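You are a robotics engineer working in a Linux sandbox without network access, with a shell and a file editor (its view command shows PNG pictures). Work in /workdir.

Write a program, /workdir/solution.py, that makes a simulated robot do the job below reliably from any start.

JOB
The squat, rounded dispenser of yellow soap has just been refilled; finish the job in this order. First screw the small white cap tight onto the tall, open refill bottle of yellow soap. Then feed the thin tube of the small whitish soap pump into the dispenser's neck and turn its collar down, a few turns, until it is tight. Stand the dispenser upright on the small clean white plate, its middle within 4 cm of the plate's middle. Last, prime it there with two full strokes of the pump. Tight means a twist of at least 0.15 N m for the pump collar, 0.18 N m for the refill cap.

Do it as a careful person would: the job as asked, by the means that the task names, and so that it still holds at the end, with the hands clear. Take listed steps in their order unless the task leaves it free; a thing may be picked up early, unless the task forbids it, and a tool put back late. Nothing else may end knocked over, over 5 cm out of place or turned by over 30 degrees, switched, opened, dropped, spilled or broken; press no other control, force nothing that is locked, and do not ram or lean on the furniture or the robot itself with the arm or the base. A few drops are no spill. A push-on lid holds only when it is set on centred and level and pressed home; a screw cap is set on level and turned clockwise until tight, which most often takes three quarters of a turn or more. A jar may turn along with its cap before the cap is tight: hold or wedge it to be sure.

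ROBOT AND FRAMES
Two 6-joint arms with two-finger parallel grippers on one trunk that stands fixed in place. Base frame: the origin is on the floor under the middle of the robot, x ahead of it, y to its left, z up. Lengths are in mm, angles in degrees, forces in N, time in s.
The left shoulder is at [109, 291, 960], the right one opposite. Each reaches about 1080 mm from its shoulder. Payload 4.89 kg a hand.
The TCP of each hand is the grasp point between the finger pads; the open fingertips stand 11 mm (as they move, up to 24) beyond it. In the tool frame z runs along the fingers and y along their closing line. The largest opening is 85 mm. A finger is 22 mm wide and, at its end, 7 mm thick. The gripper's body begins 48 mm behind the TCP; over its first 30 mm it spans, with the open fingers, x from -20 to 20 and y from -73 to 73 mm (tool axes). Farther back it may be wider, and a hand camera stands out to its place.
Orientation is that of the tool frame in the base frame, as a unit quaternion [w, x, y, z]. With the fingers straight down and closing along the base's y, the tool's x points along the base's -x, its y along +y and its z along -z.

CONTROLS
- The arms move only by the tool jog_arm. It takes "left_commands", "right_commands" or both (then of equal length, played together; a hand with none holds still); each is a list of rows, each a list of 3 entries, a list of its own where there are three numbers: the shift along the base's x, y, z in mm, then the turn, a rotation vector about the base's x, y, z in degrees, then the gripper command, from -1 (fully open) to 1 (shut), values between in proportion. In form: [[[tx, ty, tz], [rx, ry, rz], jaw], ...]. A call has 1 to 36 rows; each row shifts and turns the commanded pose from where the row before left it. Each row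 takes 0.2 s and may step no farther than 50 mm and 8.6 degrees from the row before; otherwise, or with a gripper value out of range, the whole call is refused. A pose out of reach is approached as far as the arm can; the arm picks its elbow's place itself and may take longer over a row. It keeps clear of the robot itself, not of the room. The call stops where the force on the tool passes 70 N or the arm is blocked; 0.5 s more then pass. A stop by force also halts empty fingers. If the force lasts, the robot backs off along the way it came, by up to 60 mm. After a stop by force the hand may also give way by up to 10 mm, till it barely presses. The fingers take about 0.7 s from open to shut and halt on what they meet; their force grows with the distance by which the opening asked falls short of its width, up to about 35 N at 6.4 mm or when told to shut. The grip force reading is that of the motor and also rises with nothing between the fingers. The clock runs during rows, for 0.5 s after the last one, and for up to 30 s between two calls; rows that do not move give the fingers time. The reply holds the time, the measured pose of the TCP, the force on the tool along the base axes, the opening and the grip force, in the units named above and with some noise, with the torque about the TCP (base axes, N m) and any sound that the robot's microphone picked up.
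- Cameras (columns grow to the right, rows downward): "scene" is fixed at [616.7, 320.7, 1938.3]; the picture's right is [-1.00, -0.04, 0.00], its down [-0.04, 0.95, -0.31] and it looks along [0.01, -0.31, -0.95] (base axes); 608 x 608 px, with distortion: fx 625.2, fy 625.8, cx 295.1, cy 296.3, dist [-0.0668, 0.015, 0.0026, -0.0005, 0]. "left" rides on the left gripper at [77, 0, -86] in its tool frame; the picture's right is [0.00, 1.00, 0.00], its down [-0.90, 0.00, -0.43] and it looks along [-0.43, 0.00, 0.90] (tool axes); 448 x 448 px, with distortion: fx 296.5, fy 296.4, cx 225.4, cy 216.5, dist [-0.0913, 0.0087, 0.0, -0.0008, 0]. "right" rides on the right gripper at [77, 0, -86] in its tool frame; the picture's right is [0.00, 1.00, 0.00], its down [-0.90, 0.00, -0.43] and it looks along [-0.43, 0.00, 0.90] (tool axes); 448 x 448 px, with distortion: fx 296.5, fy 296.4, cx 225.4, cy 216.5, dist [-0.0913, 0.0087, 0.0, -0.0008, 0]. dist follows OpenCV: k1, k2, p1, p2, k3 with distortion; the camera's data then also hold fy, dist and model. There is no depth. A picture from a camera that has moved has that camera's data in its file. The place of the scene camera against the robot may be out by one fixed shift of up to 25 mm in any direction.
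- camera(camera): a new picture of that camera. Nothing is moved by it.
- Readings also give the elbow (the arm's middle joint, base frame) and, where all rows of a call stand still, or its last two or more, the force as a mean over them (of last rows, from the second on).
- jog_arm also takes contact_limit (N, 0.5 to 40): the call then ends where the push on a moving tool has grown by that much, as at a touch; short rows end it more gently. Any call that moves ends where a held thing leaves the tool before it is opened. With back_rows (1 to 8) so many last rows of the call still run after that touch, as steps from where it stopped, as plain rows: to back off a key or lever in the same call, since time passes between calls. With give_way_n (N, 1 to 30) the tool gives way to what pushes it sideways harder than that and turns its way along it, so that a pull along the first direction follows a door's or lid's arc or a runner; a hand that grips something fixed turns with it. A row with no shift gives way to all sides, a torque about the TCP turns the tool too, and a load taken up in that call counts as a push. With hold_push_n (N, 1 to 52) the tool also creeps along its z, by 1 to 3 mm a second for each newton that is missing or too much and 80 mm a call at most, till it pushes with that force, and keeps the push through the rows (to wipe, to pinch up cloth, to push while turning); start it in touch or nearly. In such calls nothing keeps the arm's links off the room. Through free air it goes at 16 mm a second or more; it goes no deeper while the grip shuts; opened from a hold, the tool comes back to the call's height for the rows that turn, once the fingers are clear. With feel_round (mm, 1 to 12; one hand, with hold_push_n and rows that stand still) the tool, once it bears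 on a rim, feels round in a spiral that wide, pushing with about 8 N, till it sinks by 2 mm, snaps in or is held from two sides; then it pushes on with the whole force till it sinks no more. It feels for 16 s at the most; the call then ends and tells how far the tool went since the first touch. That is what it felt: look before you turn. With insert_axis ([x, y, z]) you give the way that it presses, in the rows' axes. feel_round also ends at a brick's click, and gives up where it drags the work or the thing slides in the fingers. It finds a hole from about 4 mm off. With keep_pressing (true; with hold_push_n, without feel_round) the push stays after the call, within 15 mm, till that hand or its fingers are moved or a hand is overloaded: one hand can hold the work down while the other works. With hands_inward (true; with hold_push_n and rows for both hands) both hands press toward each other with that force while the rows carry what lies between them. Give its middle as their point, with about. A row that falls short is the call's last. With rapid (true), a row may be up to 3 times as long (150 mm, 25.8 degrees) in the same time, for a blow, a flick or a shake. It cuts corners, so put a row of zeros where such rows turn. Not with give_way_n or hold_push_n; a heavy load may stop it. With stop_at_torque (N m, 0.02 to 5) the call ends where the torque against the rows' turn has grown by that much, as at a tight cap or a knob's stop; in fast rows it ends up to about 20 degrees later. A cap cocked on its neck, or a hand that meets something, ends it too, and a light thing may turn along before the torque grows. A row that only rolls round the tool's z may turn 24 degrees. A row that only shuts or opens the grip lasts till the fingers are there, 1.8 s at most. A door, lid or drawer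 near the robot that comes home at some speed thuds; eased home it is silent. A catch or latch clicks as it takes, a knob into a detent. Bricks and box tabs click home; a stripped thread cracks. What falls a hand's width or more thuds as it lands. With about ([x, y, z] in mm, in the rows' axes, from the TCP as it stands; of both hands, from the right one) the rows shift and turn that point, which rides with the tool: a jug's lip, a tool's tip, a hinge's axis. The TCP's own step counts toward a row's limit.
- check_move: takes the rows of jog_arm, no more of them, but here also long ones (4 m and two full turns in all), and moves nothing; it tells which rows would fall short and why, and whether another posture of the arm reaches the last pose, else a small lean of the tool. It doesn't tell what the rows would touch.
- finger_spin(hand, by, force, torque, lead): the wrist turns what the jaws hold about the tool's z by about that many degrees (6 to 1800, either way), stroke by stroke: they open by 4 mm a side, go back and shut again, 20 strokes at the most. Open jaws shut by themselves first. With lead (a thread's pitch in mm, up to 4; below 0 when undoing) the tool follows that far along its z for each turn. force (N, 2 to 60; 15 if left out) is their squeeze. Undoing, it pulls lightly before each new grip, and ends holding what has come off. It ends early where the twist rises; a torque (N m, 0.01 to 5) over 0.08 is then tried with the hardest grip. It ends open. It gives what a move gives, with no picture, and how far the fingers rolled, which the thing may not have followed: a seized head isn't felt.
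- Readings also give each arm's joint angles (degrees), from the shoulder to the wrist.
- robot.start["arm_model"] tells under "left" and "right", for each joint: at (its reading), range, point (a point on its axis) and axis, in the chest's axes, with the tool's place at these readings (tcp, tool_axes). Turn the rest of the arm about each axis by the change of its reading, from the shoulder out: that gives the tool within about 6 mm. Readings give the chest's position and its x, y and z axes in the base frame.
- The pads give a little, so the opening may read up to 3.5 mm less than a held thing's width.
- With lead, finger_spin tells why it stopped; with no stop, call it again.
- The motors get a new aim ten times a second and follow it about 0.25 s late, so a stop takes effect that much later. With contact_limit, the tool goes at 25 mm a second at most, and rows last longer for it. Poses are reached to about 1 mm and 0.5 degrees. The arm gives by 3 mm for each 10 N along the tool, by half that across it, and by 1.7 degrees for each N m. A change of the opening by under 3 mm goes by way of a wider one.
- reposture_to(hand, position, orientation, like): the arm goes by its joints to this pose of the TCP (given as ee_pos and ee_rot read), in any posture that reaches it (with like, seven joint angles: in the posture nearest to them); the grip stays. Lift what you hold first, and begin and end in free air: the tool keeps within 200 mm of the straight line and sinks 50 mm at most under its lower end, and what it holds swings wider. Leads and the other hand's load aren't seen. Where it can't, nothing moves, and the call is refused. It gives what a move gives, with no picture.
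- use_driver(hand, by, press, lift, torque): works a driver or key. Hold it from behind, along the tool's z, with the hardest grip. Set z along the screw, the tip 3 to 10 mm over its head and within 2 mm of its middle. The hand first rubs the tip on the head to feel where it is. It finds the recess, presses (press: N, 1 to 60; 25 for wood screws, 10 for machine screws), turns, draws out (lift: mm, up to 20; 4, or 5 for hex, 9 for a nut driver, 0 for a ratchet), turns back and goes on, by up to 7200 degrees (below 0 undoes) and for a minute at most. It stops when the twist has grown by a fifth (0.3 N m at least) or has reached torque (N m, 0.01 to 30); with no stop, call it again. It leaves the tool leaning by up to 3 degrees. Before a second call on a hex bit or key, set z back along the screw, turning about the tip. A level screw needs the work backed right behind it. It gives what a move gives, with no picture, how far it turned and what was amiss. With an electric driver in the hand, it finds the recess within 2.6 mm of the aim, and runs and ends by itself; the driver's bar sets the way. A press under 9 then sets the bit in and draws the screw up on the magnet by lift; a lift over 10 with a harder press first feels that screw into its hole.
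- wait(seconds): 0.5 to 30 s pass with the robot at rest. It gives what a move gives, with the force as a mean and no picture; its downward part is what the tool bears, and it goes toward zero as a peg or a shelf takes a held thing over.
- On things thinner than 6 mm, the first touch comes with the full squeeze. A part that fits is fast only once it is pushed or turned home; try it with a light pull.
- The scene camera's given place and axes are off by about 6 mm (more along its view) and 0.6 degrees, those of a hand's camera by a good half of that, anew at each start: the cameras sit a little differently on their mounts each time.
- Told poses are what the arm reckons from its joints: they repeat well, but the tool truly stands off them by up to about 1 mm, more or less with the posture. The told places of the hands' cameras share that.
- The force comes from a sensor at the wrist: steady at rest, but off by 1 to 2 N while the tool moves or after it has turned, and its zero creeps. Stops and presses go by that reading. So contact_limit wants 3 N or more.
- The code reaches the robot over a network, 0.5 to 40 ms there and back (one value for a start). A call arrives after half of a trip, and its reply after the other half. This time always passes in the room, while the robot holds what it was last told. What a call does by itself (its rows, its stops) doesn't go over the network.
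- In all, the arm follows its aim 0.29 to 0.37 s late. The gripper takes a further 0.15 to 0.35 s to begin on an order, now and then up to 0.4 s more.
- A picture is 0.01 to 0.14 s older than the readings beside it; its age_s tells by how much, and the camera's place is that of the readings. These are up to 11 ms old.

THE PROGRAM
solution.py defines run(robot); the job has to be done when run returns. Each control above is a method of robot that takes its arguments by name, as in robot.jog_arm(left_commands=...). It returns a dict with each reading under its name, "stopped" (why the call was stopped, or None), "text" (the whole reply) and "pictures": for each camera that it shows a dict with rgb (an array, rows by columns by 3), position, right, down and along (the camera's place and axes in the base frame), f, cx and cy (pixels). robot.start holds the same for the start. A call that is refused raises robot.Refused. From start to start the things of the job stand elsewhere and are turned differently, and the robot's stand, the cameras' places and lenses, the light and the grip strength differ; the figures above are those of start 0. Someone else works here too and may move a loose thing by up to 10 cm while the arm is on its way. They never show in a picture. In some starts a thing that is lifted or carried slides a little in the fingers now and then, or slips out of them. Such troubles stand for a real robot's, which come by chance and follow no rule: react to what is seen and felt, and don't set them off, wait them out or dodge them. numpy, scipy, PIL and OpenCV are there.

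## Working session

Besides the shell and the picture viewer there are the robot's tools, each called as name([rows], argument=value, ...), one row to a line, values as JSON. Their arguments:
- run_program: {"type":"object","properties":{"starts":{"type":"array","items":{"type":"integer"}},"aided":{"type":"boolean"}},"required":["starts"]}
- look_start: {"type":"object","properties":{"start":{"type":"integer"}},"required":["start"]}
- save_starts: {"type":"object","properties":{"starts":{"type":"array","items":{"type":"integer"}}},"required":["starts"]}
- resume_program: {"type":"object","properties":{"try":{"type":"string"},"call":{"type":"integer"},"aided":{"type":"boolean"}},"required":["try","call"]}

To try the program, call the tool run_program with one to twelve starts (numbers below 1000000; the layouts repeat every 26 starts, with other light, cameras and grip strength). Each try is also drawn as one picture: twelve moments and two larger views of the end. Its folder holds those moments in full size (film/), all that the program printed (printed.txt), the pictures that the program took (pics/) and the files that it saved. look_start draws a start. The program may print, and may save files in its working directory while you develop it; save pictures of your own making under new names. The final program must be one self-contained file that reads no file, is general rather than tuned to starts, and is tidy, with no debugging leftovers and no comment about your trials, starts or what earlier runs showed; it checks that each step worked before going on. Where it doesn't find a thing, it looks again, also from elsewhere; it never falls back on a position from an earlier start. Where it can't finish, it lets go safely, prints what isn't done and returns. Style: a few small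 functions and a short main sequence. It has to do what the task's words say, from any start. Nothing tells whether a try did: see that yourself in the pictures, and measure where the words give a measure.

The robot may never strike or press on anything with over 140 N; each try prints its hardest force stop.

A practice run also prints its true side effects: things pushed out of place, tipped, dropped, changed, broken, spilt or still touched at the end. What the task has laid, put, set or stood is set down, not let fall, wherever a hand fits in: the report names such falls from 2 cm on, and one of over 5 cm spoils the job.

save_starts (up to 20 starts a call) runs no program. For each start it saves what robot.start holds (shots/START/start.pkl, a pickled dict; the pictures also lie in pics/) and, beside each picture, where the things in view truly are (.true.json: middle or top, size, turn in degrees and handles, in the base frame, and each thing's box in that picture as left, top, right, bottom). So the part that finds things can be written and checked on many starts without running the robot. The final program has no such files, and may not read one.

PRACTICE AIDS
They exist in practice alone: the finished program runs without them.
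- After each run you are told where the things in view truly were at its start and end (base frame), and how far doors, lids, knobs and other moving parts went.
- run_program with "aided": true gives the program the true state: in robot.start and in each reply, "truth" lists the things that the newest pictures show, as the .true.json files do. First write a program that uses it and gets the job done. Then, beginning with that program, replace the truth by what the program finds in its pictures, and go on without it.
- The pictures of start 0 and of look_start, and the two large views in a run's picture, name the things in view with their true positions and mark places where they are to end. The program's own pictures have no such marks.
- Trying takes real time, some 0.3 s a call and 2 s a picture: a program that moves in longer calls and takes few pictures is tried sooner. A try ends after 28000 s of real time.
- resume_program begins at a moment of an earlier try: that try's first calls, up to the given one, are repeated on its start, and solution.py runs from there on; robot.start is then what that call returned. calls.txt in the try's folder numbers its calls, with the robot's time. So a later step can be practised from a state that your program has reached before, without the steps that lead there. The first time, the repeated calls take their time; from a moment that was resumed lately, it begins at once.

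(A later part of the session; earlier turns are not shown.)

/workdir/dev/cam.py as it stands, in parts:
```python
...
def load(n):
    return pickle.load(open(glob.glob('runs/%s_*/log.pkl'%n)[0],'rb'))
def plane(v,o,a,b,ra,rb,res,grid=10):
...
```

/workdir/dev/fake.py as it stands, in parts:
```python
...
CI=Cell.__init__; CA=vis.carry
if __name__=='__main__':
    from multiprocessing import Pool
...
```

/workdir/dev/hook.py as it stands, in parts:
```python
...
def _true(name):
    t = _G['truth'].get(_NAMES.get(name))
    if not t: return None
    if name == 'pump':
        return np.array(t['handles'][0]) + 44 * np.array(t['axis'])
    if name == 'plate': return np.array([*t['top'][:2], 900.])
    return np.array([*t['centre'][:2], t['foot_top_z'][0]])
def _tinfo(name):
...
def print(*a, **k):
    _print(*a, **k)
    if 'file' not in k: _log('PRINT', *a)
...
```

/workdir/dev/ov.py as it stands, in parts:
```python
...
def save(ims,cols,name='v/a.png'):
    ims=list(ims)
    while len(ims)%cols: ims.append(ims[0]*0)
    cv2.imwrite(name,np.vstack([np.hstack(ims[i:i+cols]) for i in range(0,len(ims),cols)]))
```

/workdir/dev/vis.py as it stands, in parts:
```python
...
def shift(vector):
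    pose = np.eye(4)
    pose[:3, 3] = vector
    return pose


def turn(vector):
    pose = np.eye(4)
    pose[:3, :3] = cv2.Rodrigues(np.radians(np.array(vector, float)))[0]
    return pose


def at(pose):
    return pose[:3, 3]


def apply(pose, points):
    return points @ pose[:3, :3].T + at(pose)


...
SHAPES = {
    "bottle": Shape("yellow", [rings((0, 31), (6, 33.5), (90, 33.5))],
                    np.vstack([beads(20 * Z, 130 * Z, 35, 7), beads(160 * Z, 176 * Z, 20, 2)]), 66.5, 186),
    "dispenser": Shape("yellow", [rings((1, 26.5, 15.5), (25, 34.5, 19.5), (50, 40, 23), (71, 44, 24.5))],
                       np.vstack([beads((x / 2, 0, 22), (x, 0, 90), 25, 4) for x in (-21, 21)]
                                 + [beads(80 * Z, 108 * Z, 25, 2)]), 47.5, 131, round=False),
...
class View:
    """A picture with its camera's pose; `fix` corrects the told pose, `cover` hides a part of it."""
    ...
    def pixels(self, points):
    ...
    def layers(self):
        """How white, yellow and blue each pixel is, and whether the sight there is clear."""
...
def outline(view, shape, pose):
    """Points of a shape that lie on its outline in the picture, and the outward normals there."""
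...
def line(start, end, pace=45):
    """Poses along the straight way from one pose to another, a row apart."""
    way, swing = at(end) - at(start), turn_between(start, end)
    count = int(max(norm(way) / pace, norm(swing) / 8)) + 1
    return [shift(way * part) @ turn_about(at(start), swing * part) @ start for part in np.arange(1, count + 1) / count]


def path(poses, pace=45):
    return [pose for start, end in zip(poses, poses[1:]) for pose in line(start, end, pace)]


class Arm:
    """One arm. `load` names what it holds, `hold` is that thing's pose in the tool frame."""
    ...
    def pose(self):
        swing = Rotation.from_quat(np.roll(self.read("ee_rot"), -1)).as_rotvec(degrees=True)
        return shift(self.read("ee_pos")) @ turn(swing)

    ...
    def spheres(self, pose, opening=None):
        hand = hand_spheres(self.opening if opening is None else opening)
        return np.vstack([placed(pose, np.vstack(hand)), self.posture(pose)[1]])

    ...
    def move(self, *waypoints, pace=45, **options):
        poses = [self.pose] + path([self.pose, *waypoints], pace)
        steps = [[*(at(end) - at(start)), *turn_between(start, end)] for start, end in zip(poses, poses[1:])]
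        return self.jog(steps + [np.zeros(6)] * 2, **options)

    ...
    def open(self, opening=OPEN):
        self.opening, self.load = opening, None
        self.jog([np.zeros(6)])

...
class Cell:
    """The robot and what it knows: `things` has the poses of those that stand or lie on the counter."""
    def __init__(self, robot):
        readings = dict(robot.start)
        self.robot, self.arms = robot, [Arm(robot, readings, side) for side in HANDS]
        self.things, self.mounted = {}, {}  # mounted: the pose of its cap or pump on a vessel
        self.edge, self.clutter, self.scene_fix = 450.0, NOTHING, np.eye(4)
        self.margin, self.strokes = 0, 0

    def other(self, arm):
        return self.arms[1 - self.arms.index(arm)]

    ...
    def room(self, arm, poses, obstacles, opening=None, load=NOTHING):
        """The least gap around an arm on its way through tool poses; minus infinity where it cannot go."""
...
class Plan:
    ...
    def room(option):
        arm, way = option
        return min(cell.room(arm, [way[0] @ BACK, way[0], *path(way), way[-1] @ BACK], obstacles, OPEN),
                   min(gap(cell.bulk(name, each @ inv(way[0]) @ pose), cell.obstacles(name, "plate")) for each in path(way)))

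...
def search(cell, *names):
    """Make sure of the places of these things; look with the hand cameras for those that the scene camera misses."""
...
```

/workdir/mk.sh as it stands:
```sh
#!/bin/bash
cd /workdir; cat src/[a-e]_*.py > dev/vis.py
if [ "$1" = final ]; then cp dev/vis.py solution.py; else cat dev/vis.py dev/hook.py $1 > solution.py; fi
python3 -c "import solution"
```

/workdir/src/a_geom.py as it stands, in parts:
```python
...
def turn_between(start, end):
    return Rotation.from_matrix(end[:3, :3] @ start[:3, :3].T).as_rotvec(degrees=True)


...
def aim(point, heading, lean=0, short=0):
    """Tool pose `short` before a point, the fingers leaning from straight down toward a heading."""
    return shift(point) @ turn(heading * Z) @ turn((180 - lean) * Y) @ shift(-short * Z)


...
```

run_program(starts=[0,3,12,14], aided=true)

```text
start 0: the program ran to its end; ended at 170 s after 102 calls; force stops 0; side effects: none; picture: runs/011_start0/film.png
truly, at the start (base frame, mm): soap refill bottle middle [658.0, 108.0, 993.0], turned -138.0 degrees; soap dispenser middle [708.0, 256.0, 965.0], turned 139.0 degrees; side plate top [940.0, 80.0, 906.0], turned -90.0 degrees; soap pump middle [703.0, 351.0, 912.0], slid to -0.0 (shut 0.0, open 11.0); pump collar middle [785.0, 358.0, 914.0], turned -89.0 degrees
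truly, at the end (base frame, mm): soap refill bottle middle [658.0, 108.0, 993.0], turned -137.0 degrees; soap dispenser middle [708.0, 256.0, 965.0], turned 139.0 degrees; side plate top [940.0, 80.0, 906.0], turned -90.0 degrees; soap pump middle [703.0, 351.0, 912.0], slid to -0.0 (shut 0.0, open 11.0)
truly, parts that move: soap pump slides from 0 (shut) to 11 (open) mm: -0 at the start, -0 to -0 on the way, -0 at the end; dishwasher program dial turns from 0 (shut) to 240 (open) degrees: 0 at the start, 0 to 0 on the way, 0 at the end; dishwasher power button slides from 0 (shut) to 2 (open) mm: -0 at the start, -0 to -0 on the way, -0 at the end; dishwasher start button slides from 0 (shut) to 2 (open) mm: -0 at the start, -0 to -0 on the way, -0 at the end; kitchen scale tare button slides from 0 (shut) to 2 (open) mm: -0 at the start, -0 to -0 on the way, -0 at the end; top right drawer unit drawer slides from 0 (shut) to 575 (open) mm: 0 at the start, 0 to 0 on the way, 0 at the end; kettle switch turns from 0 (shut) to 14 (open) degrees: 0 at the start, 0 to 0 on the way, 0 at the end; kettle lid turns from 0 (shut) to 82 (open) degrees: -0 at the start, -0 to -0 on the way, -0 at the end
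cap_bottle: the right arm: stopped in row 3 (right hand): it sank and bears again, or is held from two sides; the commanded pose is now the measured one
cap_bottle: cannot find the cap
cap_bottle: cannot find the cap
cap_bottle: cannot find the cap
Not done: screw the cap onto the refill bottle; screw the pump into the dispenser; stand the dispenser on the plate; prime the pump with two strokes
sim time 169.7

start 3: the program ran to its end; ended at 97 s after 58 calls; force stops 0; side effects: none; picture: runs/011_start3/film.png
truly, at the start (base frame, mm): soap refill bottle middle [619.0, -219.0, 993.0], turned 34.0 degrees; soap dispenser middle [498.0, 33.0, 965.0], turned -91.0 degrees; side plate top [840.0, 30.0, 906.0], turned -90.0 degrees; soap pump middle [603.0, 301.0, 912.0], slid to -0.0 (shut 0.0, open 11.0); refill cap middle [630.0, -300.0, 909.0], turned -90.0 degrees
truly, at the end (base frame, mm): soap refill bottle middle [619.0, -219.0, 993.0], turned 34.0 degrees; soap dispenser middle [498.0, 33.0, 965.0], turned -91.0 degrees; side plate top [840.0, 30.0, 906.0], turned -90.0 degrees; soap pump middle [603.0, 301.0, 912.0], slid to -0.0 (shut 0.0, open 11.0); refill cap middle [630.0, -300.0, 909.0], turned -90.0 degrees; pump collar middle [685.0, 308.0, 914.0], turned -89.0 degrees
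truly, parts that move: soap pump slides from 0 (shut) to 11 (open) mm: -0 at the start, -0 to -0 on the way, -0 at the end; dishwasher program dial turns from 0 (shut) to 240 (open) degrees: 0 at the start, 0 to 0 on the way, 0 at the end; dishwasher power button slides from 0 (shut) to 2 (open) mm: -0 at the start, -0 to -0 on the way, -0 at the end; kitchen scale tare button slides from 0 (shut) to 2 (open) mm: -0 at the start, -0 to -0 on the way, -0 at the end; top right drawer unit drawer slides from 0 (shut) to 575 (open) mm: 0 at the start, 0 to 0 on the way, 0 at the end; kettle switch turns from 0 (shut) to 14 (open) degrees: 0 at the start, 0 to 0 on the way, 0 at the end
cap_bottle: the fingers did not close on the bottle
cap_bottle: the fingers did not close on the bottle
cap_bottle: the fingers did not close on the bottle
cap_bottle: the fingers did not close on the bottle
Not done: screw the cap onto the refill bottle; screw the pump into the dispenser; stand the dispenser on the plate; prime the pump with two strokes
sim time 97.0

start 12: the program ran to its end; ended at 207 s after 105 calls; force stops 0; side effects: none; picture: runs/011_start12/film.png
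truly, at the start (base frame, mm): soap refill bottle middle [615.0, -222.0, 993.0], turned 111.0 degrees; soap dispenser middle [516.0, 122.0, 965.0], turned 62.0 degrees; side plate top [762.0, 58.0, 906.0], turned -14.0 degrees; soap pump middle [603.0, 301.0, 912.0], slid to -0.0 (shut 0.0, open 11.0)
truly, at the end (base frame, mm): soap refill bottle middle [616.0, -220.0, 993.0], turned 113.0 degrees; soap dispenser middle [516.0, 122.0, 965.0], turned 62.0 degrees; side plate top [762.0, 58.0, 906.0], turned -14.0 degrees; soap pump middle [603.0, 301.0, 912.0], slid to -0.0 (shut 0.0, open 11.0); pump collar middle [685.0, 308.0, 914.0], turned -89.0 degrees
truly, parts that move: soap pump slides from 0 (shut) to 11 (open) mm: -0 at the start, -0 to -0 on the way, -0 at the end; dishwasher program dial turns from 0 (shut) to 240 (open) degrees: 0 at the start, 0 to 0 on the way, 0 at the end; dishwasher power button slides from 0 (shut) to 2 (open) mm: -0 at the start, -0 to -0 on the way, -0 at the end; kitchen scale tare button slides from 0 (shut) to 2 (open) mm: -0 at the start, -0 to -0 on the way, -0 at the end; top right drawer unit drawer slides from 0 (shut) to 575 (open) mm: 0 at the start, 0 to 0 on the way, 0 at the end; kettle switch turns from 0 (shut) to 14 (open) degrees: 0 at the start, 0 to 0 on the way, 0 at the end; kettle lid turns from 0 (shut) to 82 (open) degrees: -0 at the start, -0 to -0 on the way, -0 at the end; dial turns from 0 (shut) to 355 (open) degrees: 0 at the start, 0 to 0 on the way, 0 at the end
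cap_bottle: the cap did not go over the neck
cap_bottle: the cap is no longer where it was
cap_bottle: the cap is no longer where it was
cap_bottle: cannot find the cap
Not done: screw the cap onto the refill bottle; screw the pump into the dispenser; stand the dispenser on the plate; prime the pump with two strokes
sim time 207.1

start 14: the program ran to its end; ended at 169 s after 86 calls; force stops 0; side effects: none; picture: runs/011_start14/film.png
truly, at the start (base frame, mm): soap refill bottle middle [708.0, -349.0, 993.0], turned 171.0 degrees; soap dispenser middle [653.0, 220.0, 965.0], turned 68.0 degrees; side plate top [880.0, 114.0, 906.0], turned -107.0 degrees; soap pump middle [653.0, 351.0, 912.0], slid to -0.0 (shut 0.0, open 11.0)
truly, at the end (base frame, mm): soap refill bottle middle [711.0, -346.0, 993.0], turned 175.0 degrees; soap dispenser middle [653.0, 220.0, 965.0], turned 68.0 degrees; side plate top [880.0, 114.0, 906.0], turned -107.0 degrees; soap pump middle [653.0, 351.0, 912.0], slid to -0.0 (shut 0.0, open 11.0); pump collar middle [735.0, 358.0, 914.0], turned -89.0 degrees
truly, parts that move: soap pump slides from 0 (shut) to 11 (open) mm: -0 at the start, -0 to -0 on the way, -0 at the end; dishwasher program dial turns from 0 (shut) to 240 (open) degrees: 0 at the start, 0 to 0 on the way, 0 at the end; dishwasher power button slides from 0 (shut) to 2 (open) mm: -0 at the start, -0 to -0 on the way, -0 at the end; dishwasher start button slides from 0 (shut) to 2 (open) mm: -0 at the start, -0 to -0 on the way, -0 at the end; kitchen scale tare button slides from 0 (shut) to 2 (open) mm: -0 at the start, -0 to -0 on the way, -0 at the end; kettle switch turns from 0 (shut) to 14 (open) degrees: 0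 at the start, 0 to 0 on the way, 0 at the end; top right drawer unit drawer slides from 0 (shut) to 575 (open) mm: 0 at the start, 0 to 0 on the way, 0 at the end; kettle lid turns from 0 (shut) to 82 (open) degrees: -0 at the start, -0 to -0 on the way, -0 at the end
cap_bottle: the fingers did not close on the cap
cap_bottle: the fingers did not close on the cap
cap_bottle: the fingers did not close on the cap
cap_bottle: the fingers did not close on the cap
Not done: screw the cap onto the refill bottle; screw the pump into the dispenser; stand the dispenser on the plate; prime the pump with two strokes
sim time 169.2
```

```bash
cd /workdir; cat > tr.sh <<'E'
#!/bin/bash
# tr.sh RUNDIRGLOB PATTERN [width]
for d in runs/$1; do echo "== $d"; sed -e 's/cap_bottle>//; s/fit_pump>//; s/close_vessel>//; s/array(//g; s/, /,/g; s/  */ /g; s/stopped in row/row/; s/the force on the tool changed.*/TOUCH/; s/the torque grew.*/TORQUE/' $d/trace.txt | grep -E "$2" | cut -c1-${3:-200}; done
E
chmod +x tr.sh; ./tr.sh 011_start0 . | grep -v "calibrate>tr\|PIC" | head -48; ./tr.sh '011_start[13]*' 'fix|close|set_on>move|set_on [0-9]|edge' | cut -c1-220
```

```text
== runs/011_start0
 13.7 fix [2.2 4.6 6.7] [-0.01,0.08,-0.24] 498 res 0.11
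 27.7 fix [ 2.5 4. -8.2] [-0.23,-0.06,0.24] 753 res 0.09
 27.7 find pump ([741.8,342.1,914. ]),-178,'q0.99') err [ 0.8 -14.8 0. ] {'axis': [1.0,0.02,0.0],'now': -0.0}
 27.7 find pump ([739.4,357.2,914. ]),-178,'q0.98') err [-1.6 0.3 0. ] {'axis': [1.0,0.02,0.0],'now': -0.0}
 27.7 find cap ([ 736.4,-279.2, 900. ]),0,'q1.00') err [ 6.4 -29.2 0. ] {'yaw': -90.0,'tilt': 0}
 27.7 find cap ([ 729.3,-251.3, 900. ]),0,'q1.00') err [-0.7 -1.3 0. ] {'yaw': -90.0,'tilt': 0}
 27.7 find dispenser ([710.4,240.1,900. ]),142,'q0.71') err [ 2.4 -15.9 -0. ] {'yaw': 139.0,'tilt': 0}
 27.7 find dispenser ([707.6,255.5,900. ]),138,'q0.96') err [-0.4 -0.5 0. ] {'yaw': 139.0,'tilt': 0}
 27.7 find bottle ([660.1, 85.8,900. ]),0,'q1.00') err [ 2.1 -22.2 0. ] {'yaw': -138.0,'tilt': 0}
 27.7 find bottle ([657.9,107.4,900. ]),0,'q0.98') err [-0.1 -0.6 0. ] {'yaw': -138.0,'tilt': 0}
 27.7 fix [ 0.5 20.4 15. ] [-0.1,0.07,0.4] 4 res 0.20
 27.7 find bottle ([657.3,106.8,900. ]),0,'q1.00') err [-0.7 -1.2 0. ] {'yaw': -138.0,'tilt': 0}
 27.7 find dispenser ([707.4,255.2,900. ]),138,'q1.00') err [-0.6 -0.8 0. ] {'yaw': 139.0,'tilt': 0}
 27.7 find cap ([ 729.5,-251.1, 900. ]),0,'q1.00') err [-0.5 -1.1 0. ] {'yaw': -90.0,'tilt': 0}
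 27.7 find pump ([740. ,357.1,914. ]),-178,'q1.00') err [-1. 0.2 0. ] {'axis': [1.0,0.02,0.0],'now': -0.0}
 27.7 find plate ([940.7, 78.7,900. ]),0,'q1.00') err [ 0.7 -1.3 0. ] {'yaw': -90.0}
 27.7 find funnel ([ 955.9,-106.7, 900. ]),0,'q0.94') 
 27.7 find bottle ([657.3,106.8,900. ]),0,'q1.00') err [-0.7 -1.2 0. ] {'yaw': -138.0,'tilt': 0}
 27.7 find dispenser ([707.3,255.1,900. ]),137,'q1.00') err [-0.7 -0.9 0. ] {'yaw': 139.0,'tilt': 0}
 27.7 find cap ([ 729.4,-251.1, 900. ]),0,'q1.00') err [-0.6 -1.1 0. ] {'yaw': -90.0,'tilt': 0}
 27.7 find pump ([740. ,357.1,914. ]),-178,'q1.00') err [-1. 0.2 0. ] {'axis': [1.0,0.02,0.0],'now': -0.0}
 27.7 find plate ([940.7, 78.7,900. ]),0,'q1.00') err [ 0.7 -1.3 0. ] {'yaw': -90.0}
 27.7 find funnel ([ 955.8,-106.7, 900. ]),0,'q0.94') 
 27.7 edge 580.0 86
 27.7 find bottle ([657.3,106.8,900. ]),0,'q1.00') err [-0.7 -1.2 0. ] {'yaw': -138.0,'tilt': 0}
 27.7 find dispenser ([707.4,255.2,900. ]),138,'q1.00') err [-0.6 -0.8 0. ] {'yaw': 139.0,'tilt': 0}
 27.7 find cap ([ 729.4,-251.1, 900. ]),0,'q1.00') err [-0.6 -1.1 0. ] {'yaw': -90.0,'tilt': 0}
 27.7 find pump ([740. ,357.1,914. ]),-178,'q1.00') err [-1. 0.2 0. ] {'axis': [1.0,0.02,0.0],'now': -0.0}
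 27.7 find plate ([940.7, 78.7,900. ]),0,'q1.00') err [ 0.7 -1.3 0. ] {'yaw': -90.0}
 27.7 find funnel ([ 955.9,-106.7, 900. ]),0,'q0.94') 
 34.2 l take>travel>move 12 [586.2,133.9,1027.5] F [-3.7,1.7,-2.1] Mz 0.0 w 85.3 j7 -2.8 
 34.2 find bottle ([660.4,107.7,900. ]),0,'q0.84') err [ 2.4 -0.3 0. ] {'yaw': -138.0,'tilt': 0}
 36.7 l take>move 9 [655.9,109.1,994.7] F [-3.4,2.2,-2.6] Mz -0.08 w 85.3 j7 -2.5 
 38.7 l take>close 1 [655.9,109.0,994.8] F [-3.6,1.8,-2.6] Mz -0.03 w 65.5 j7 -2.5 
 42.3 r look_down>travel>move 15 [672.4,38.5,1135.8] F [1.0,-1.9,0.6] Mz -0.12 w 85.3 j7 106.9 
 42.3 find bottle ([663.9,107.8,900. ]),0,'q0.60') err [ 5.9 -0.2 0. ] {'yaw': -137.0,'tilt': 0}
 45.7 r set_on>take>travel>move 13 [729.8,-251.7,1006.5] F [0.1,0.2,0.0] Mz -0.01 w 58.5 j7 2.9 
 45.7 find cap ([ 730. ,-250.9, 900. ]),0,'q1.00') err [ 0. -0.9 0. ] {'yaw': -90.0,'tilt': 0}
 48.1 r set_on>take>move 9 [730.1,-250.6,926.4] F [0.0,-0.3,0.0] Mz -0.01 w 58.0 j7 3.0 
 50.1 r set_on>take>close 1 [730.2,-250.8,926.4] F [-0.1,-0.2,0.1] Mz -0.02 w 32.8 j7 3.1 
 51.9 r set_on>move 6 [730.0,-250.8,1006.5] F [-0.2,-0.1,-0.3] Mz -0.02 w 32.8 j7 3.1 cap err [-0.2 0.2 0.1] [-90.0,0] 
 54.3 r set_on>inspect_load>travel>move 9 [572.9,-40.5,1132.5] F [-0.5,0.4,-0.4] Mz 0.03 w 32.8 j7 4.2 cap err [-0.2 -0.6 0.1] [-70.0,0] 
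 54.3 in hand [ 0.3 0. 26.4] -> [ 0.3 0. 26.4] [0. 0. 0.]
 56.8 r set_on>travel>move 9 [664.1,108.5,1132.1] F [-0.3,0.7,-0.4] Mz 0.02 w 32.8 j7 11.8 cap err [-0.1 0.4 -0.3] [-70.0,0] 
 59.0 r set_on>move 12 [663.8,107.9,1112.2] F [0.1,0.0,0.2] Mz 0.0 w 32.8 j7 11.2 cap err [-0.4 -0. -0.2] [-70.0,0] row 8 (right hand): TOUCH
 73.3 r set_on 3 [658.3,107.9,1100.7] F [0.3,0.0,0.9] Mz -0.03 w 32.8 j7 11.5 cap err [ 0.1 -0. 0.3] [-70.0,0] row 3 (right hand): it sank and bears again,or is held from two sides; the commanded pose
 73.3 PRINT cap_bottle: the right arm: row 3 (right hand): it sank and bears again,or is held from two sides; the commanded pose is now the measured one
== runs/011_start12
 13.8 fix [ 0.6 -0.1 -0. ] [0.13,-0.49,0.18] 461 res 0.12
 27.8 fix [-1.7 2.6 -4.5] [0.39,0.55,-0.18] 430 res 0.18
 27.8 fix [-13.8 -1.2 27.8] [-0.06,-0.01,0.28] 4 res 0.62
 27.8 edge 496.0 74
 42.8 l take>close 1 [614.8,-221.3,994.5] F [-2.4,2.8,1.3] Mz -0.34 w 66.0 j7 12.0 
 53.3 r set_on>take>close 1 [626.9,-306.2,928.6] F [1.1,-4.4,1.3] Mz 0.25 w 32.0 j7 -88.9 
 55.3 r set_on>move 7 [617.2,-342.7,999.2] F [1.1,-4.1,1.4] Mz 0.25 w 32.0 j7 -93.6 cap err [-0.8 0.7 -0.4] [-90.0,0] 
 62.9 r set_on>move 13 [618.7,-224.7,1114.4] F [0.0,0.1,1.3] Mz 0.0 w 32.0 j7 1.2 cap err [ 0.5 1. -0.2] [-160.0,0] row 9 (right hand): TOUCH
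 80.1 r set_on 3 [618.9,-225.3,1114.4] F [0.9,1.3,4.1] Mz -0.06 w 32.0 j7 1.1 cap err [-0.3 0.2 -0.2] [-160.0,0] ['the right tool went since the first touch: [0.2,-0.6,0.0]']
 96.9 r set_on 3 [618.5,-226.3,1114.4] F [0.9,0.2,3.7] Mz 0.0 w 32.0 j7 1.3 cap err [ 0.4 0.4 -0.1] [-160.0,0] ['the right tool went since the first touch: [-0.2,-1.1,0.0]']
 125.5 l take>close 1 [615.0,-219.5,994.7] F [-1.5,3.6,1.6] Mz -0.41 w 65.5 j7 11.6 
 159.0 l take>close 1 [615.1,-219.1,994.3] F [-1.9,3.2,1.8] Mz -0.34 w 65.5 j7 11.7 
== runs/011_start14
 14.2 fix [ 0.2 1.8 -2.3] [0.73,-0.01,-0.02] 501 res 0.13
 28.4 fix [ 0.7 -0.3 -5.9] [0.13,-0.19,-0.46] 646 res 0.09
 28.4 fix [-3.3 11.2 9. ] [-0.2,-0.07,-0.36] 4 res 0.14
 28.4 edge 548.0 50
 41.3 l take>close 1 [706.8,-347.0,994.9] F [2.1,2.5,2.3] Mz -0.48 w 64.1 j7 1.1 
 51.0 r set_on>take>close 1 [694.6,-192.6,988.7] F [-1.0,4.8,-0.3] Mz 0.29 w 0.0 j7 131.4 
 52.6 r set_on>take>close>open 1 [694.6,-192.6,988.7] F [-0.6,4.4,-0.2] Mz 0.25 w 58.8 j7 131.4 
 52.6 PRINT cap_bottle: the fingers did not close on the cap
 75.5 l take>close 1 [707.7,-346.6,994.7] F [1.7,3.3,2.4] Mz -0.55 w 64.1 j7 0.9 
 85.2 r set_on>take>close 1 [694.8,-192.4,988.5] F [-1.1,4.5,-0.7] Mz 0.29 w 0.0 j7 131.6 
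 86.9 r set_on>take>close>open 1 [694.8,-192.3,988.6] F [-0.4,4.6,-0.3] Mz 0.24 w 59.1 j7 131.6 
 86.9 PRINT cap_bottle: the fingers did not close on the cap
 109.7 l take>close 1 [708.3,-346.0,994.6] F [2.3,3.2,2.1] Mz -0.62 w 63.6 j7 1.1 
 119.5 r set_on>take>close 1 [694.3,-191.5,989.7] F [-0.6,4.2,-0.7] Mz 0.23 w 0.0 j7 131.7 
 121.2 r set_on>take>close>open 1 [694.3,-191.5,989.6] F [-0.8,3.9,-0.6] Mz 0.24 w 58.5 j7 131.7 
 121.2 PRINT cap_bottle: the fingers did not close on the cap
 144.0 l take>close 1 [709.5,-344.6,994.9] F [2.3,3.2,2.4] Mz -0.56 w 63.3 j7 1.3 
 154.5 r set_on>take>close 1 [694.5,-191.9,987.4] F [-0.3,4.4,-1.1] Mz 0.22 w 0.0 j7 131.7 
 156.1 r set_on>take>close>open 1 [694.5,-191.9,987.4] F [-0.4,4.4,-0.4] Mz 0.22 w 58.5 j7 131.7 
 156.1 PRINT cap_bottle: the fingers did not close on the cap
== runs/011_start3
 14.3 fix [-1.4 0. 4.1] [-0.2,0.13,-0.11] 603 res 0.12
 28.6 fix [-0.6 1.4 3.1] [-0.16,0.34,-0.24] 504 res 0.13
 28.6 fix [14.9 13.3 3.2] [-0.07,0.14,0.02] 4 res 0.36
 28.6 edge 480.0 48
 40.4 l take>close 1 [539.2,-218.8,1032.0] F [0.0,-3.8,1.1] Mz 0.42 w 0.0 j7 47.4 
 42.0 l take>close>open 1 [539.2,-218.8,1031.9] F [0.2,-3.6,0.3] Mz 0.4 w 85.1 j7 47.4 
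 42.0 PRINT cap_bottle: the fingers did not close on the bottle
 56.4 l take>close 1 [540.6,-215.0,1032.2] F [0.1,-3.6,0.7] Mz 0.4 w 0.0 j7 47.1 
 58.1 l take>close>open 1 [540.6,-215.0,1032.2] F [-0.1,-3.7,0.2] Mz 0.42 w 85.1 j7 47.1 
 58.1 PRINT cap_bottle: the fingers did not close on the bottle
 72.3 l take>close 1 [541.7,-217.0,1030.6] F [-0.1,-3.7,0.1] Mz 0.42 w 0.0 j7 47.5 
 74.2 l take>close>open 1 [541.7,-217.0,1030.6] F [0.0,-4.1,0.5] Mz 0.46 w 85.1 j7 47.5 
 74.2 PRINT cap_bottle: the fingers did not close on the bottle
 89.8 l take>close 1 [539.8,-215.3,1032.5] F [0.3,-3.7,0.3] Mz 0.42 w 0.0 j7 47.3 
 91.5 l take>close>open 1 [539.8,-215.3,1032.5] F [0.2,-3.6,0.6] Mz 0.4 w 85.1 j7 47.3 
 91.5 PRINT cap_bottle: the fingers did not close on the bottle
```

```bash
cd /workdir; ./tr.sh '011_start3' 'take|find bottle' 420 | sed -n 6,12p;  ./tr.sh '011_start14' 'take|find (bottle|cap)|look' 420 | sed -n 12,27p; ./tr.sh '011_start12' 'take|find (bottle|cap)|look|set_on' 300 | sed -n 14,34p
cat > dev/pv.py <<'E'
import sys; sys.path.insert(0,'dev')
import pickle, glob, vis, ov
from vis import *
np.set_printoptions(precision=1,suppress=True,linewidth=200)
NAMES = {'bottle': 'soap refill bottle', 'dispenser': 'soap dispenser', 'cap': 'refill cap', 'pump': 'soap pump', 'plate': 'side plate'}
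def logs(pat):
    for d in sorted(glob.glob('runs/'+pat)):
        try: L=pickle.load(open(d+'/log.pkl','rb'))
        except FileNotFoundError: continue
        for i,e in enumerate(L): e['id']=d[5:].replace('start','')+':%d'%i; yield e
def view(e):
    cover=np.vstack([Arm(None,None,h).spheres(a['pose'],a['opening']) for h,a in e['arms'].items()])
    return View(e['pic'],e['scene_fix'] if e['cam']=='scene' else e['arms'][e['cam']]['fix'],cover)
def tpose(e,name):
    t=e['truth'].get(NAMES[name])
    if not t: return None
    if name=='pump':
        z=-np.array(t['axis']); z/=norm(z); h=np.array(t['handles'][0]); x=np.array(t['centre'])-h; x-=z*(x@z); x/=norm(x)
        P=shift(h-44*z); P[:3,:3]=np.c_[x,np.cross(z,x),z]; return P
    if name=='plate': return shift([*t['top'][:2],900])
    return shift([*t['centre'][:2],t['foot_top_z'][0]])@turn(t['yaw']*Z*(name=='dispenser'))
def full(e,extra=()):
    v=view(e); im=np.array(e['pic']['rgb'])[:,:,::-1].copy()
    cs=cv2.findContours((v.layers['clear']<1).astype(np.uint8),cv2.RETR_LIST,cv2.CHAIN_APPROX_NONE)[0]; cv2.drawContours(im,cs,-1,(0,0,255),1)
    T=list(e['things'].items())+[(a['load'],a['pose']@a['hold']) for a in e['arms'].values() if a['load'] and a['load'] not in e['things']]+list(extra)
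    for n,p in T:
        if (at(p)-at(v.pose))@v.pose[:3,2]<30: continue
        pts,_=outline(v,SHAPES[n],p)
        if len(pts):
            for q in v.pixels(apply(p,pts))[::2]: cv2.circle(im,(int(round(q[0])),int(round(q[1]))),0,(0,255,0),-1)
    if e['cam']=='scene':
        for q in (v.pixels(e['clutter'][:,:3]) if len(e['clutter']) else []): cv2.circle(im,(int(q[0]),int(q[1])),2,(255,0,255),-1)
    im=cv2.resize(im,(448,448),interpolation=cv2.INTER_AREA)
    cv2.putText(im,e['id']+' '+e['cam']+' '+'>'.join(e['where'].split('>')[-2:]),(3,14),0,.5,(255,255,0),1); return im
if __name__=='__main__':
    import re
    E=[e for e in logs(sys.argv[1]) if re.search(sys.argv[2],e['id']+' '+e['where']+' ')]
    E=eval('E[%s]'%(sys.argv[3] if len(sys.argv)>3 else ':12')); ov.save([full(e) for e in E],min(4,len(E)))
E
python3 dev/pv.py '011*' ':1\d .*(vessel>look_down|inspect_load|vessel>take )' :8
```

```text
 28.6 find bottle ([ 618.8,-220. , 900. ]),0,'q1.00') err [-0.2 -1. 0. ] {'yaw': 34.0,'tilt': 0}
 33.3 r take>travel>travel>move 3 [369.4,-450.6,1200.4] F [0.5,0.7,-0.1] Mz -0.02 w 85.1 j7 -31.0 
 37.5 l take>travel>move 19 [539.0,-219.1,1031.6] F [-0.4,-4.1,0.2] Mz 0.46 w 85.1 j7 47.5 ["left hand out of reach,approached as far as the arm can: row 17 (row 17: the arm would meet the robot's body; short by 15.0 mm and 1.0 degrees)"]
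 37.5 PIC 13 left take
 37.5 find bottle ([ 620.5,-218.5, 900. ]),0,'q0.99') err [1.5 0.5 0. ] {'yaw': 34.0,'tilt': 0}
 38.5 l take>move 10 [539.2,-218.8,1032.0] F [0.1,-3.8,0.8] Mz 0.41 w 85.1 j7 47.4 ["left hand out of reach,approached as far as the arm can: row 1 (row 1: the arm would meet the robot's body; short by 10.0 mm and 1.0 degrees)"]
 40.4 l take>close 1 [539.2,-218.8,1032.0] F [0.0,-3.8,1.1] Mz 0.42 w 0.0 j7 47.4 
 36.5 l take>travel>move 21 [647.5,-299.0,1028.4] F [2.8,2.7,2.3] Mz -0.55 w 85.1 j7 1.6 
 36.5 PIC 13 left take
 36.5 find bottle ([ 710.7,-350.2, 900. ]),0,'q0.93') err [ 2.7 -1.2 0. ] {'yaw': 171.0,'tilt': 0}
 39.2 l take>move 10 [707.0,-346.9,994.7] F [2.5,2.8,2.3] Mz -0.51 w 85.1 j7 1.2 
 41.3 l take>close 1 [706.8,-347.0,994.9] F [2.1,2.5,2.3] Mz -0.48 w 64.1 j7 1.1 
 44.2 r look_down>travel>move 11 [763.8,-395.3,1135.8] F [-1.4,2.0,-0.3] Mz 0.03 w 85.1 j7 30.9 
 44.2 PIC 14 right look_down
 44.2 find bottle ([ 715.6,-353.4, 900. ]),0,'q0.45') err [ 6.6 -5.4 0. ] {'yaw': 172.0,'tilt': 0}
 48.0 r set_on>take>travel>move 17 [695.7,-188.3,1008.5] F [0.0,4.3,-0.8] Mz 0.2 w 58.5 j7 132.3 ['right hand out of reach,approached as far as the arm can: row 15 (row 15: the arm would meet the other arm; short by 19.0 mm and 0.0 degrees)']
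 48.0 PIC 15 right set_on>take
 48.0 find cap ([ 679.8,-248.5, 900. ]),0,'q1.00') err [-0.2 1.5 0. ] {'yaw': -90.0,'tilt': 0}
 49.3 r set_on>take>move 11 [694.6,-192.7,988.6] F [-1.0,5.0,-0.2] Mz 0.29 w 58.0 j7 131.5 ['right hand out of reach,approached as far as the arm can: row 3 (row 3: the arm would meet the other arm; short by 7.0 mm and 0.0 degrees)']
 51.0 r set_on>take>close 1 [694.6,-192.6,988.7] F [-1.0,4.8,-0.3] Mz 0.29 w 0.0 j7 131.4 
 52.6 r set_on>take>close>open 1 [694.6,-192.6,988.7] F [-0.6,4.4,-0.2] Mz 0.25 w 58.8 j7 131.4 
 65.7 find bottle ([ 708.2,-349. , 900. ]),0,'q0.99') err [-0.8 -1. 0. ] {'yaw': 172.0,'tilt': 0}
 65.7 find cap ([ 678.7,-250.2, 900. ]),0,'q1.00') err [-1.3 -0.2 0. ] {'yaw': -90.0,'tilt': 0}
 34.0 find cap ([ 629.3,-299.3, 900. ]),0,'q1.00') err [-0.7 0.7 0. ] {'yaw': -90.0,'tilt': 0}
 38.3 l take>travel>move 18 [541.0,-194.7,1028.2] F [-1.6,3.2,1.5] Mz -0.37 w 85.2 j7 14.4 
 38.3 PIC 14 left take
 38.3 find bottle ([ 618.9,-222.7, 900. ]),0,'q1.00') err [ 3.9 -0.7 0. ] {'yaw': 111.0,'tilt': 0}
 41.0 l take>move 10 [615.0,-221.1,994.4] F [-2.3,3.5,1.1] Mz -0.38 w 85.2 j7 12.2 
 42.8 l take>close 1 [614.8,-221.3,994.5] F [-2.4,2.8,1.3] Mz -0.34 w 66.0 j7 12.0 
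 44.2 r look_down>travel>move 4 [684.5,-246.3,1135.7] F [-0.5,0.9,-0.2] Mz 0.0 w 85.2 j7 23.4 
 44.2 PIC 15 right look_down
 44.2 find bottle ([ 626.3,-223.7, 900. ]),0,'q0.57') err [11.3 -1.7 0. ] {'yaw': 112.0,'tilt': 0}
 48.8 r set_on>take>travel>move 19 [617.1,-343.8,999.7] F [1.3,-4.2,2.1] Mz 0.26 w 58.5 j7 -93.8 
 48.8 PIC 16 right set_on>take
 48.8 find cap ([ 628.8,-298.7, 900. ]),0,'q0.93') err [-1.2 1.3 0. ] {'yaw': -90.0,'tilt': 0}
 51.3 r set_on>take>move 9 [626.9,-306.0,928.6] F [0.9,-4.2,1.9] Mz 0.24 w 58.5 j7 -88.9 
 53.3 r set_on>take>close 1 [626.9,-306.2,928.6] F [1.1,-4.4,1.3] Mz 0.25 w 32.0 j7 -88.9 
 55.3 r set_on>move 7 [617.2,-342.7,999.2] F [1.1,-4.1,1.4] Mz 0.25 w 32.0 j7 -93.6 cap err [-0.8 0.7 -0.4] [-90.0,0] 
 58.5 r set_on>inspect_load>travel>move 13 [666.7,-255.9,1135.0] F [0.2,1.0,0.4] Mz -0.03 w 32.0 j7 -2.5 cap err [0.3 0.8 0.4] [-160.0,0] 
 58.5 PIC 17 right set_on>inspect_load
 60.6 r set_on>travel>move 7 [618.5,-224.8,1135.3] F [0.3,1.2,0.2] Mz -0.04 w 32.0 j7 1.2 cap err [ 0.1 0.9 -0.3] [-160.0,0] 
 62.9 r set_on>move 13 [618.7,-224.7,1114.4] F [0.0,0.1,1.3] Mz 0.0 w 32.0 j7 1.2 cap err [ 0.5 1. -0.2] [-160.0,0] row 9 (right hand): TOUCH
 80.1 r set_on 3 [618.9,-225.3,1114.4] F [0.9,1.3,4.1] Mz -0.06 w 32.0 j7 1.1 cap err [-0.3 0.2 -0.2] [-160.0,0] ['the right tool went since the first touch: [0.2,-0.6,0.0]']
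 96.9 r set_on 3 [618.5,-226.3,1114.4] F [0.9,0.2,3.7] Mz 0.0 w 32.0 j7 1.3 cap err [ 0.4 0.4 -0.1] [-160.0,0] ['the right tool went since the first touch: [-0.2,-1.1,0.0]']
```

View /workdir/v/a.png

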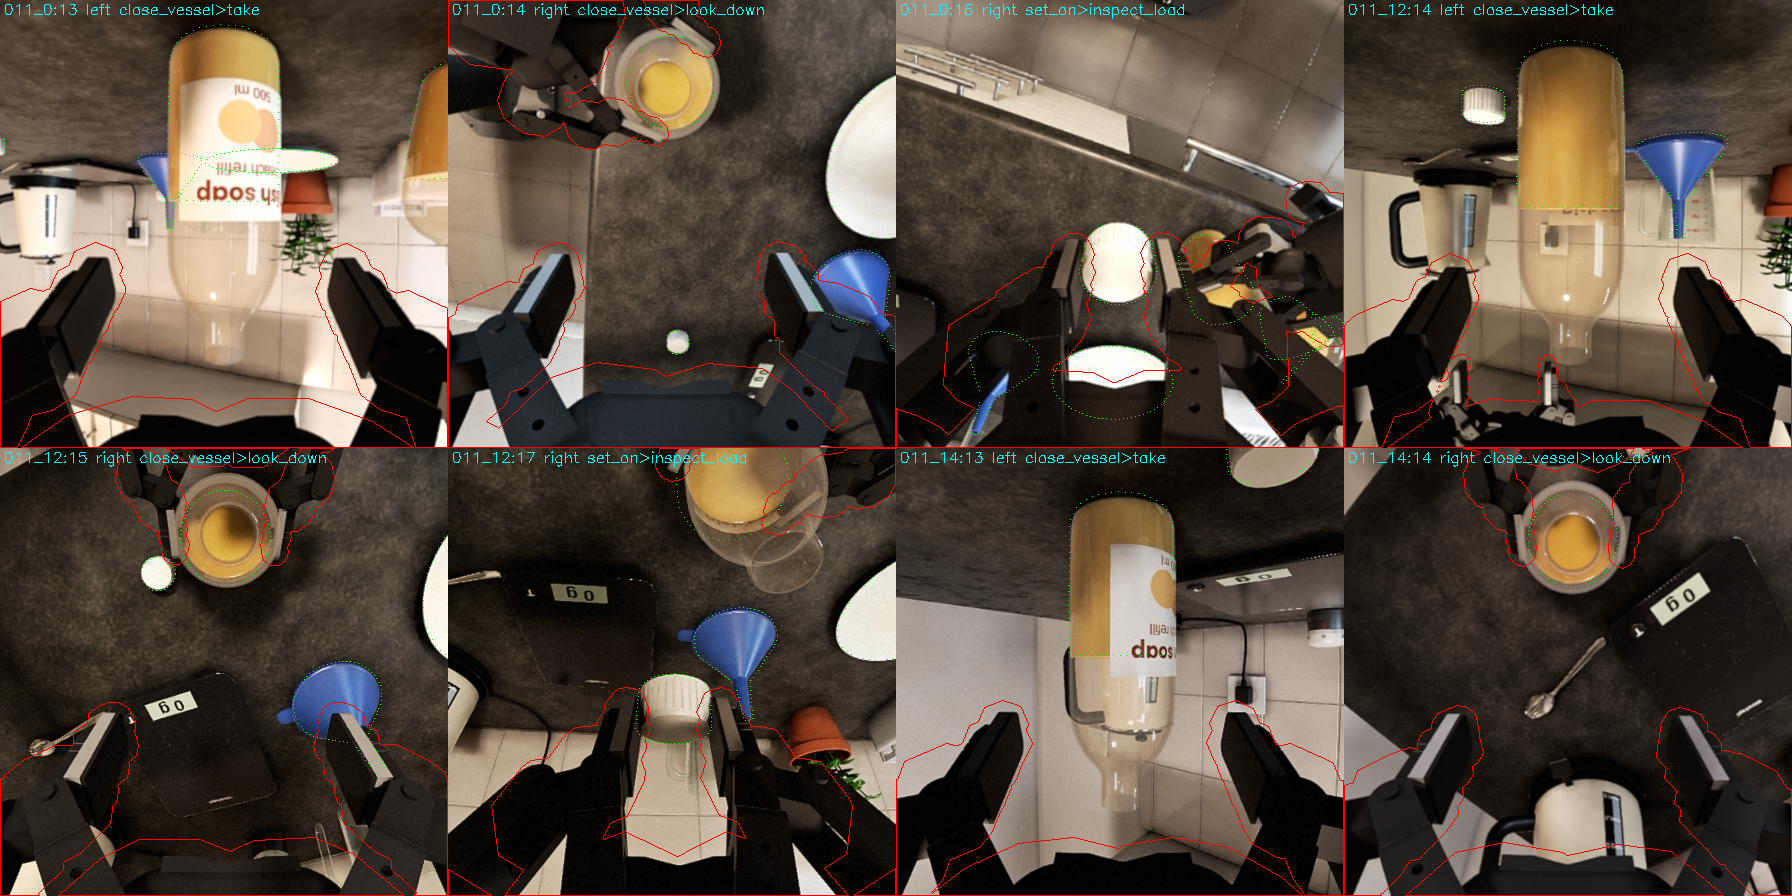

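```bash
cd /workdir; cat > dev/x1.py <<'E'
def _run(robot):
    c=Cell(robot); L,R=c.arms; rng=np.random.default_rng(0); out=[]
    def probe(arm,*way):
        poses=[arm.pose]+path([arm.pose,*way[:-1]])+line(way[-2],way[-1],14)
        poses=poses[:37]
        if c.room(arm,poses,np.array([[5000.,0,0,1]]))<-1000: return 0
        rows=[[list(map(float,at(b)-at(a))),list(map(float,turn_between(a,b))),1-arm.opening/42.5] for a,b in zip(poses,poses[1:])]
        r=robot.check_move(**{arm.side+'_commands':rows})
        o=c.other(arm); out.append((arm.side,poses,o.pose,arm.opening,o.opening,{k:v for k,v in r.items() if k!='pictures'})); return 1
    R.move(aim((370,-450,1290),0)); L.move(aim((500,150,1290),0),aim((520,50,1230),-20,50))
    n=0
    while n<90:
        h,l=rng.uniform(-60,50),rng.choice([30,45,58,65]); p=np.array([620,rng.uniform(-350,300),rng.uniform(970,1080)])
        n+=probe(L,aim(p,h,l),aim(p-[330,0,0],h,l))
    L.opening=66
    for hh in (-45,0):
        L.move(aim((640,-120,1180),hh,65)); R.opening=58; R.move(aim((560,-330,1250),0)); n=0
        while n<70:
            h,l=rng.uniform(-180,180),rng.choice([0,15,30,60]); S=L.spheres(L.pose); s=S[rng.integers(18,len(S)-6),:3]
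            d=rng.normal(size=3)+[0,-1,.5]; d/=norm(d); P=aim(s,h,l,-rng.uniform(0,200))
            n+=probe(R,shift(d*230)@P,P)
    pickle.dump(out,open('probe.pkl','wb'))
E
./mk.sh dev/x1.py
```

```text
(no output)
```

run_program(starts=[1], aided=true)

```text
start 1: the program ran to its end; ended at 17 s after 236 calls; force stops 0; side effects: none; picture: runs/012_start1/film.png
truly, at the start (base frame, mm): soap refill bottle middle [709.0, -61.0, 993.0], turned 40.0 degrees; soap dispenser middle [716.0, 92.0, 965.0], turned -39.0 degrees; side plate top [927.0, 40.0, 906.0], turned -177.0 degrees; soap pump middle [703.0, 301.0, 912.0], slid to -0.0 (shut 0.0, open 11.0)
truly, at the end (base frame, mm): soap refill bottle middle [709.0, -61.0, 993.0], turned 40.0 degrees; soap dispenser middle [716.0, 92.0, 965.0], turned -39.0 degrees; side plate top [927.0, 40.0, 906.0], turned -177.0 degrees; soap pump middle [703.0, 301.0, 912.0], slid to -0.0 (shut 0.0, open 11.0); refill cap middle [730.0, -300.0, 909.0], turned -90.0 degrees; funnel middle [955.0, -165.0, 962.0], turned -90.0 degrees; side plate middle [927.0, 40.0, 910.0], turned -177.0 degrees
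truly, parts that move: soap pump slides from 0 (shut) to 11 (open) mm: -0 at the start, -0 to -0 on the way, -0 at the end
sim time 15.8
```

```bash
cd /workdir; python3 - <<'E'
import pickle,glob
o=pickle.load(open(glob.glob('runs/012*/probe.pkl')[0],'rb'))
for i in (0,1,100,101): print({k:str(v)[:700] for k,v in o[i][-1].items()})
E
```

```text
{'stopped': 'None', 'text': 'left hand would fall short: row 23, 24, 25, 26, 27, 28, 29, 30, 31, 32, 33, 34, 35 (row 23: the arm would meet the other arm; short by 14.0 mm and 0.0 degrees; no clear posture reaches the last pose from here)', 'left hand would fall short': 'row 23, 24, 25, 26, 27, 28, 29, 30, 31, 32, 33, 34, 35 (row 23: the arm would meet the other arm; short by 14.0 mm and 0.0 degrees; no clear posture reaches the last pose from here)', 'truth': "[{'name': 'soap refill bottle', 'centre': [709.0, -61.0, 993.0], 'size': [67.0, 66.0, 186.0], 'yaw': 40.0, 'tilt': 0, 'foot_top_z': [900.0, 1086.0]}, {'name': 'soap dispenser', 'centre': [716.0, 92.0, 965.0], 'size': [91.0, 48.0, 131.0], 'yaw': -39.0, 'tilt': 0, 'foot_top_z': [900.0, 1031.0]}, {'name': 'side plate', 'top': [927.0, 40.0, 906.0], 'size': [117.0, 117.0], 'yaw': -177.0}, {'name': 'soap pump', 'centre': [703.0, 301.0, 912.0], 'handles': [[697.0, 306.0, 914.0]], 'moves': 'slides', 'axis': [1.0, 0.02, 0.0], 'now': -0.0, 'shut_open': [0.0, 11.0]}]"}
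{'stopped': 'None', 'text': 'every row is in reach', 'every row is in reach': '', 'truth': "[{'name': 'soap refill bottle', 'centre': [709.0, -61.0, 993.0], 'size': [67.0, 66.0, 186.0], 'yaw': 40.0, 'tilt': 0, 'foot_top_z': [900.0, 1086.0]}, {'name': 'soap dispenser', 'centre': [716.0, 92.0, 965.0], 'size': [91.0, 48.0, 131.0], 'yaw': -39.0, 'tilt': 0, 'foot_top_z': [900.0, 1031.0]}, {'name': 'side plate', 'top': [927.0, 40.0, 906.0], 'size': [117.0, 117.0], 'yaw': -177.0}, {'name': 'soap pump', 'centre': [703.0, 301.0, 912.0], 'handles': [[697.0, 306.0, 914.0]], 'moves': 'slides', 'axis': [1.0, 0.02, 0.0], 'now': -0.0, 'shut_open': [0.0, 11.0]}]"}
{'stopped': 'None', 'text': 'right hand would fall short: row 16, 17, 18, 19, 20, 21, 22, 23, 24, 25 (row 16: the arm would meet the other arm; short by 8.0 mm and 0.0 degrees; no clear posture reaches the last pose from here)', 'right hand would fall short': 'row 16, 17, 18, 19, 20, 21, 22, 23, 24, 25 (row 16: the arm would meet the other arm; short by 8.0 mm and 0.0 degrees; no clear posture reaches the last pose from here)', 'truth': "[{'name': 'soap refill bottle', 'centre': [709.0, -61.0, 993.0], 'size': [67.0, 66.0, 186.0], 'yaw': 40.0, 'tilt': 0, 'foot_top_z': [900.0, 1086.0]}, {'name': 'soap dispenser', 'centre': [716.0, 92.0, 965.0], 'size': [91.0, 48.0, 131.0], 'yaw': -39.0, 'tilt': 0, 'foot_top_z': [900.0, 1031.0]}, {'name': 'side plate', 'top': [927.0, 40.0, 906.0], 'size': [117.0, 117.0], 'yaw': -177.0}, {'name': 'soap pump', 'centre': [703.0, 301.0, 912.0], 'handles': [[697.0, 306.0, 914.0]], 'moves': 'slides', 'axis': [1.0, 0.02, 0.0], 'now': -0.0, 'shut_open': [0.0, 11.0]}, {'name': 'refill cap', 'centre': [730.0, -300.0, 909.0], 'size': [33.0, 33.0, 18.0], 'yaw': -90.0, 'tilt': 0, 'foot_top_z': [900.0, 918.0"}
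{'stopped': 'None', 'text': 'right hand would fall short: row 19, 20, 21, 22, 23, 24, 25 (row 19: the arm would meet the other arm; short by 14.0 mm and 0.0 degrees; no clear posture reaches the last pose from here)', 'right hand would fall short': 'row 19, 20, 21, 22, 23, 24, 25 (row 19: the arm would meet the other arm; short by 14.0 mm and 0.0 degrees; no clear posture reaches the last pose from here)', 'truth': "[{'name': 'soap refill bottle', 'centre': [709.0, -61.0, 993.0], 'size': [67.0, 66.0, 186.0], 'yaw': 40.0, 'tilt': 0, 'foot_top_z': [900.0, 1086.0]}, {'name': 'soap dispenser', 'centre': [716.0, 92.0, 965.0], 'size': [91.0, 48.0, 131.0], 'yaw': -39.0, 'tilt': 0, 'foot_top_z': [900.0, 1031.0]}, {'name': 'side plate', 'top': [927.0, 40.0, 906.0], 'size': [117.0, 117.0], 'yaw': -177.0}, {'name': 'soap pump', 'centre': [703.0, 301.0, 912.0], 'handles': [[697.0, 306.0, 914.0]], 'moves': 'slides', 'axis': [1.0, 0.02, 0.0], 'now': -0.0, 'shut_open': [0.0, 11.0]}, {'name': 'refill cap', 'centre': [730.0, -300.0, 909.0], 'size': [33.0, 33.0, 18.0], 'yaw': -90.0, 'tilt': 0, 'foot_top_z': [900.0, 918.0"}
```

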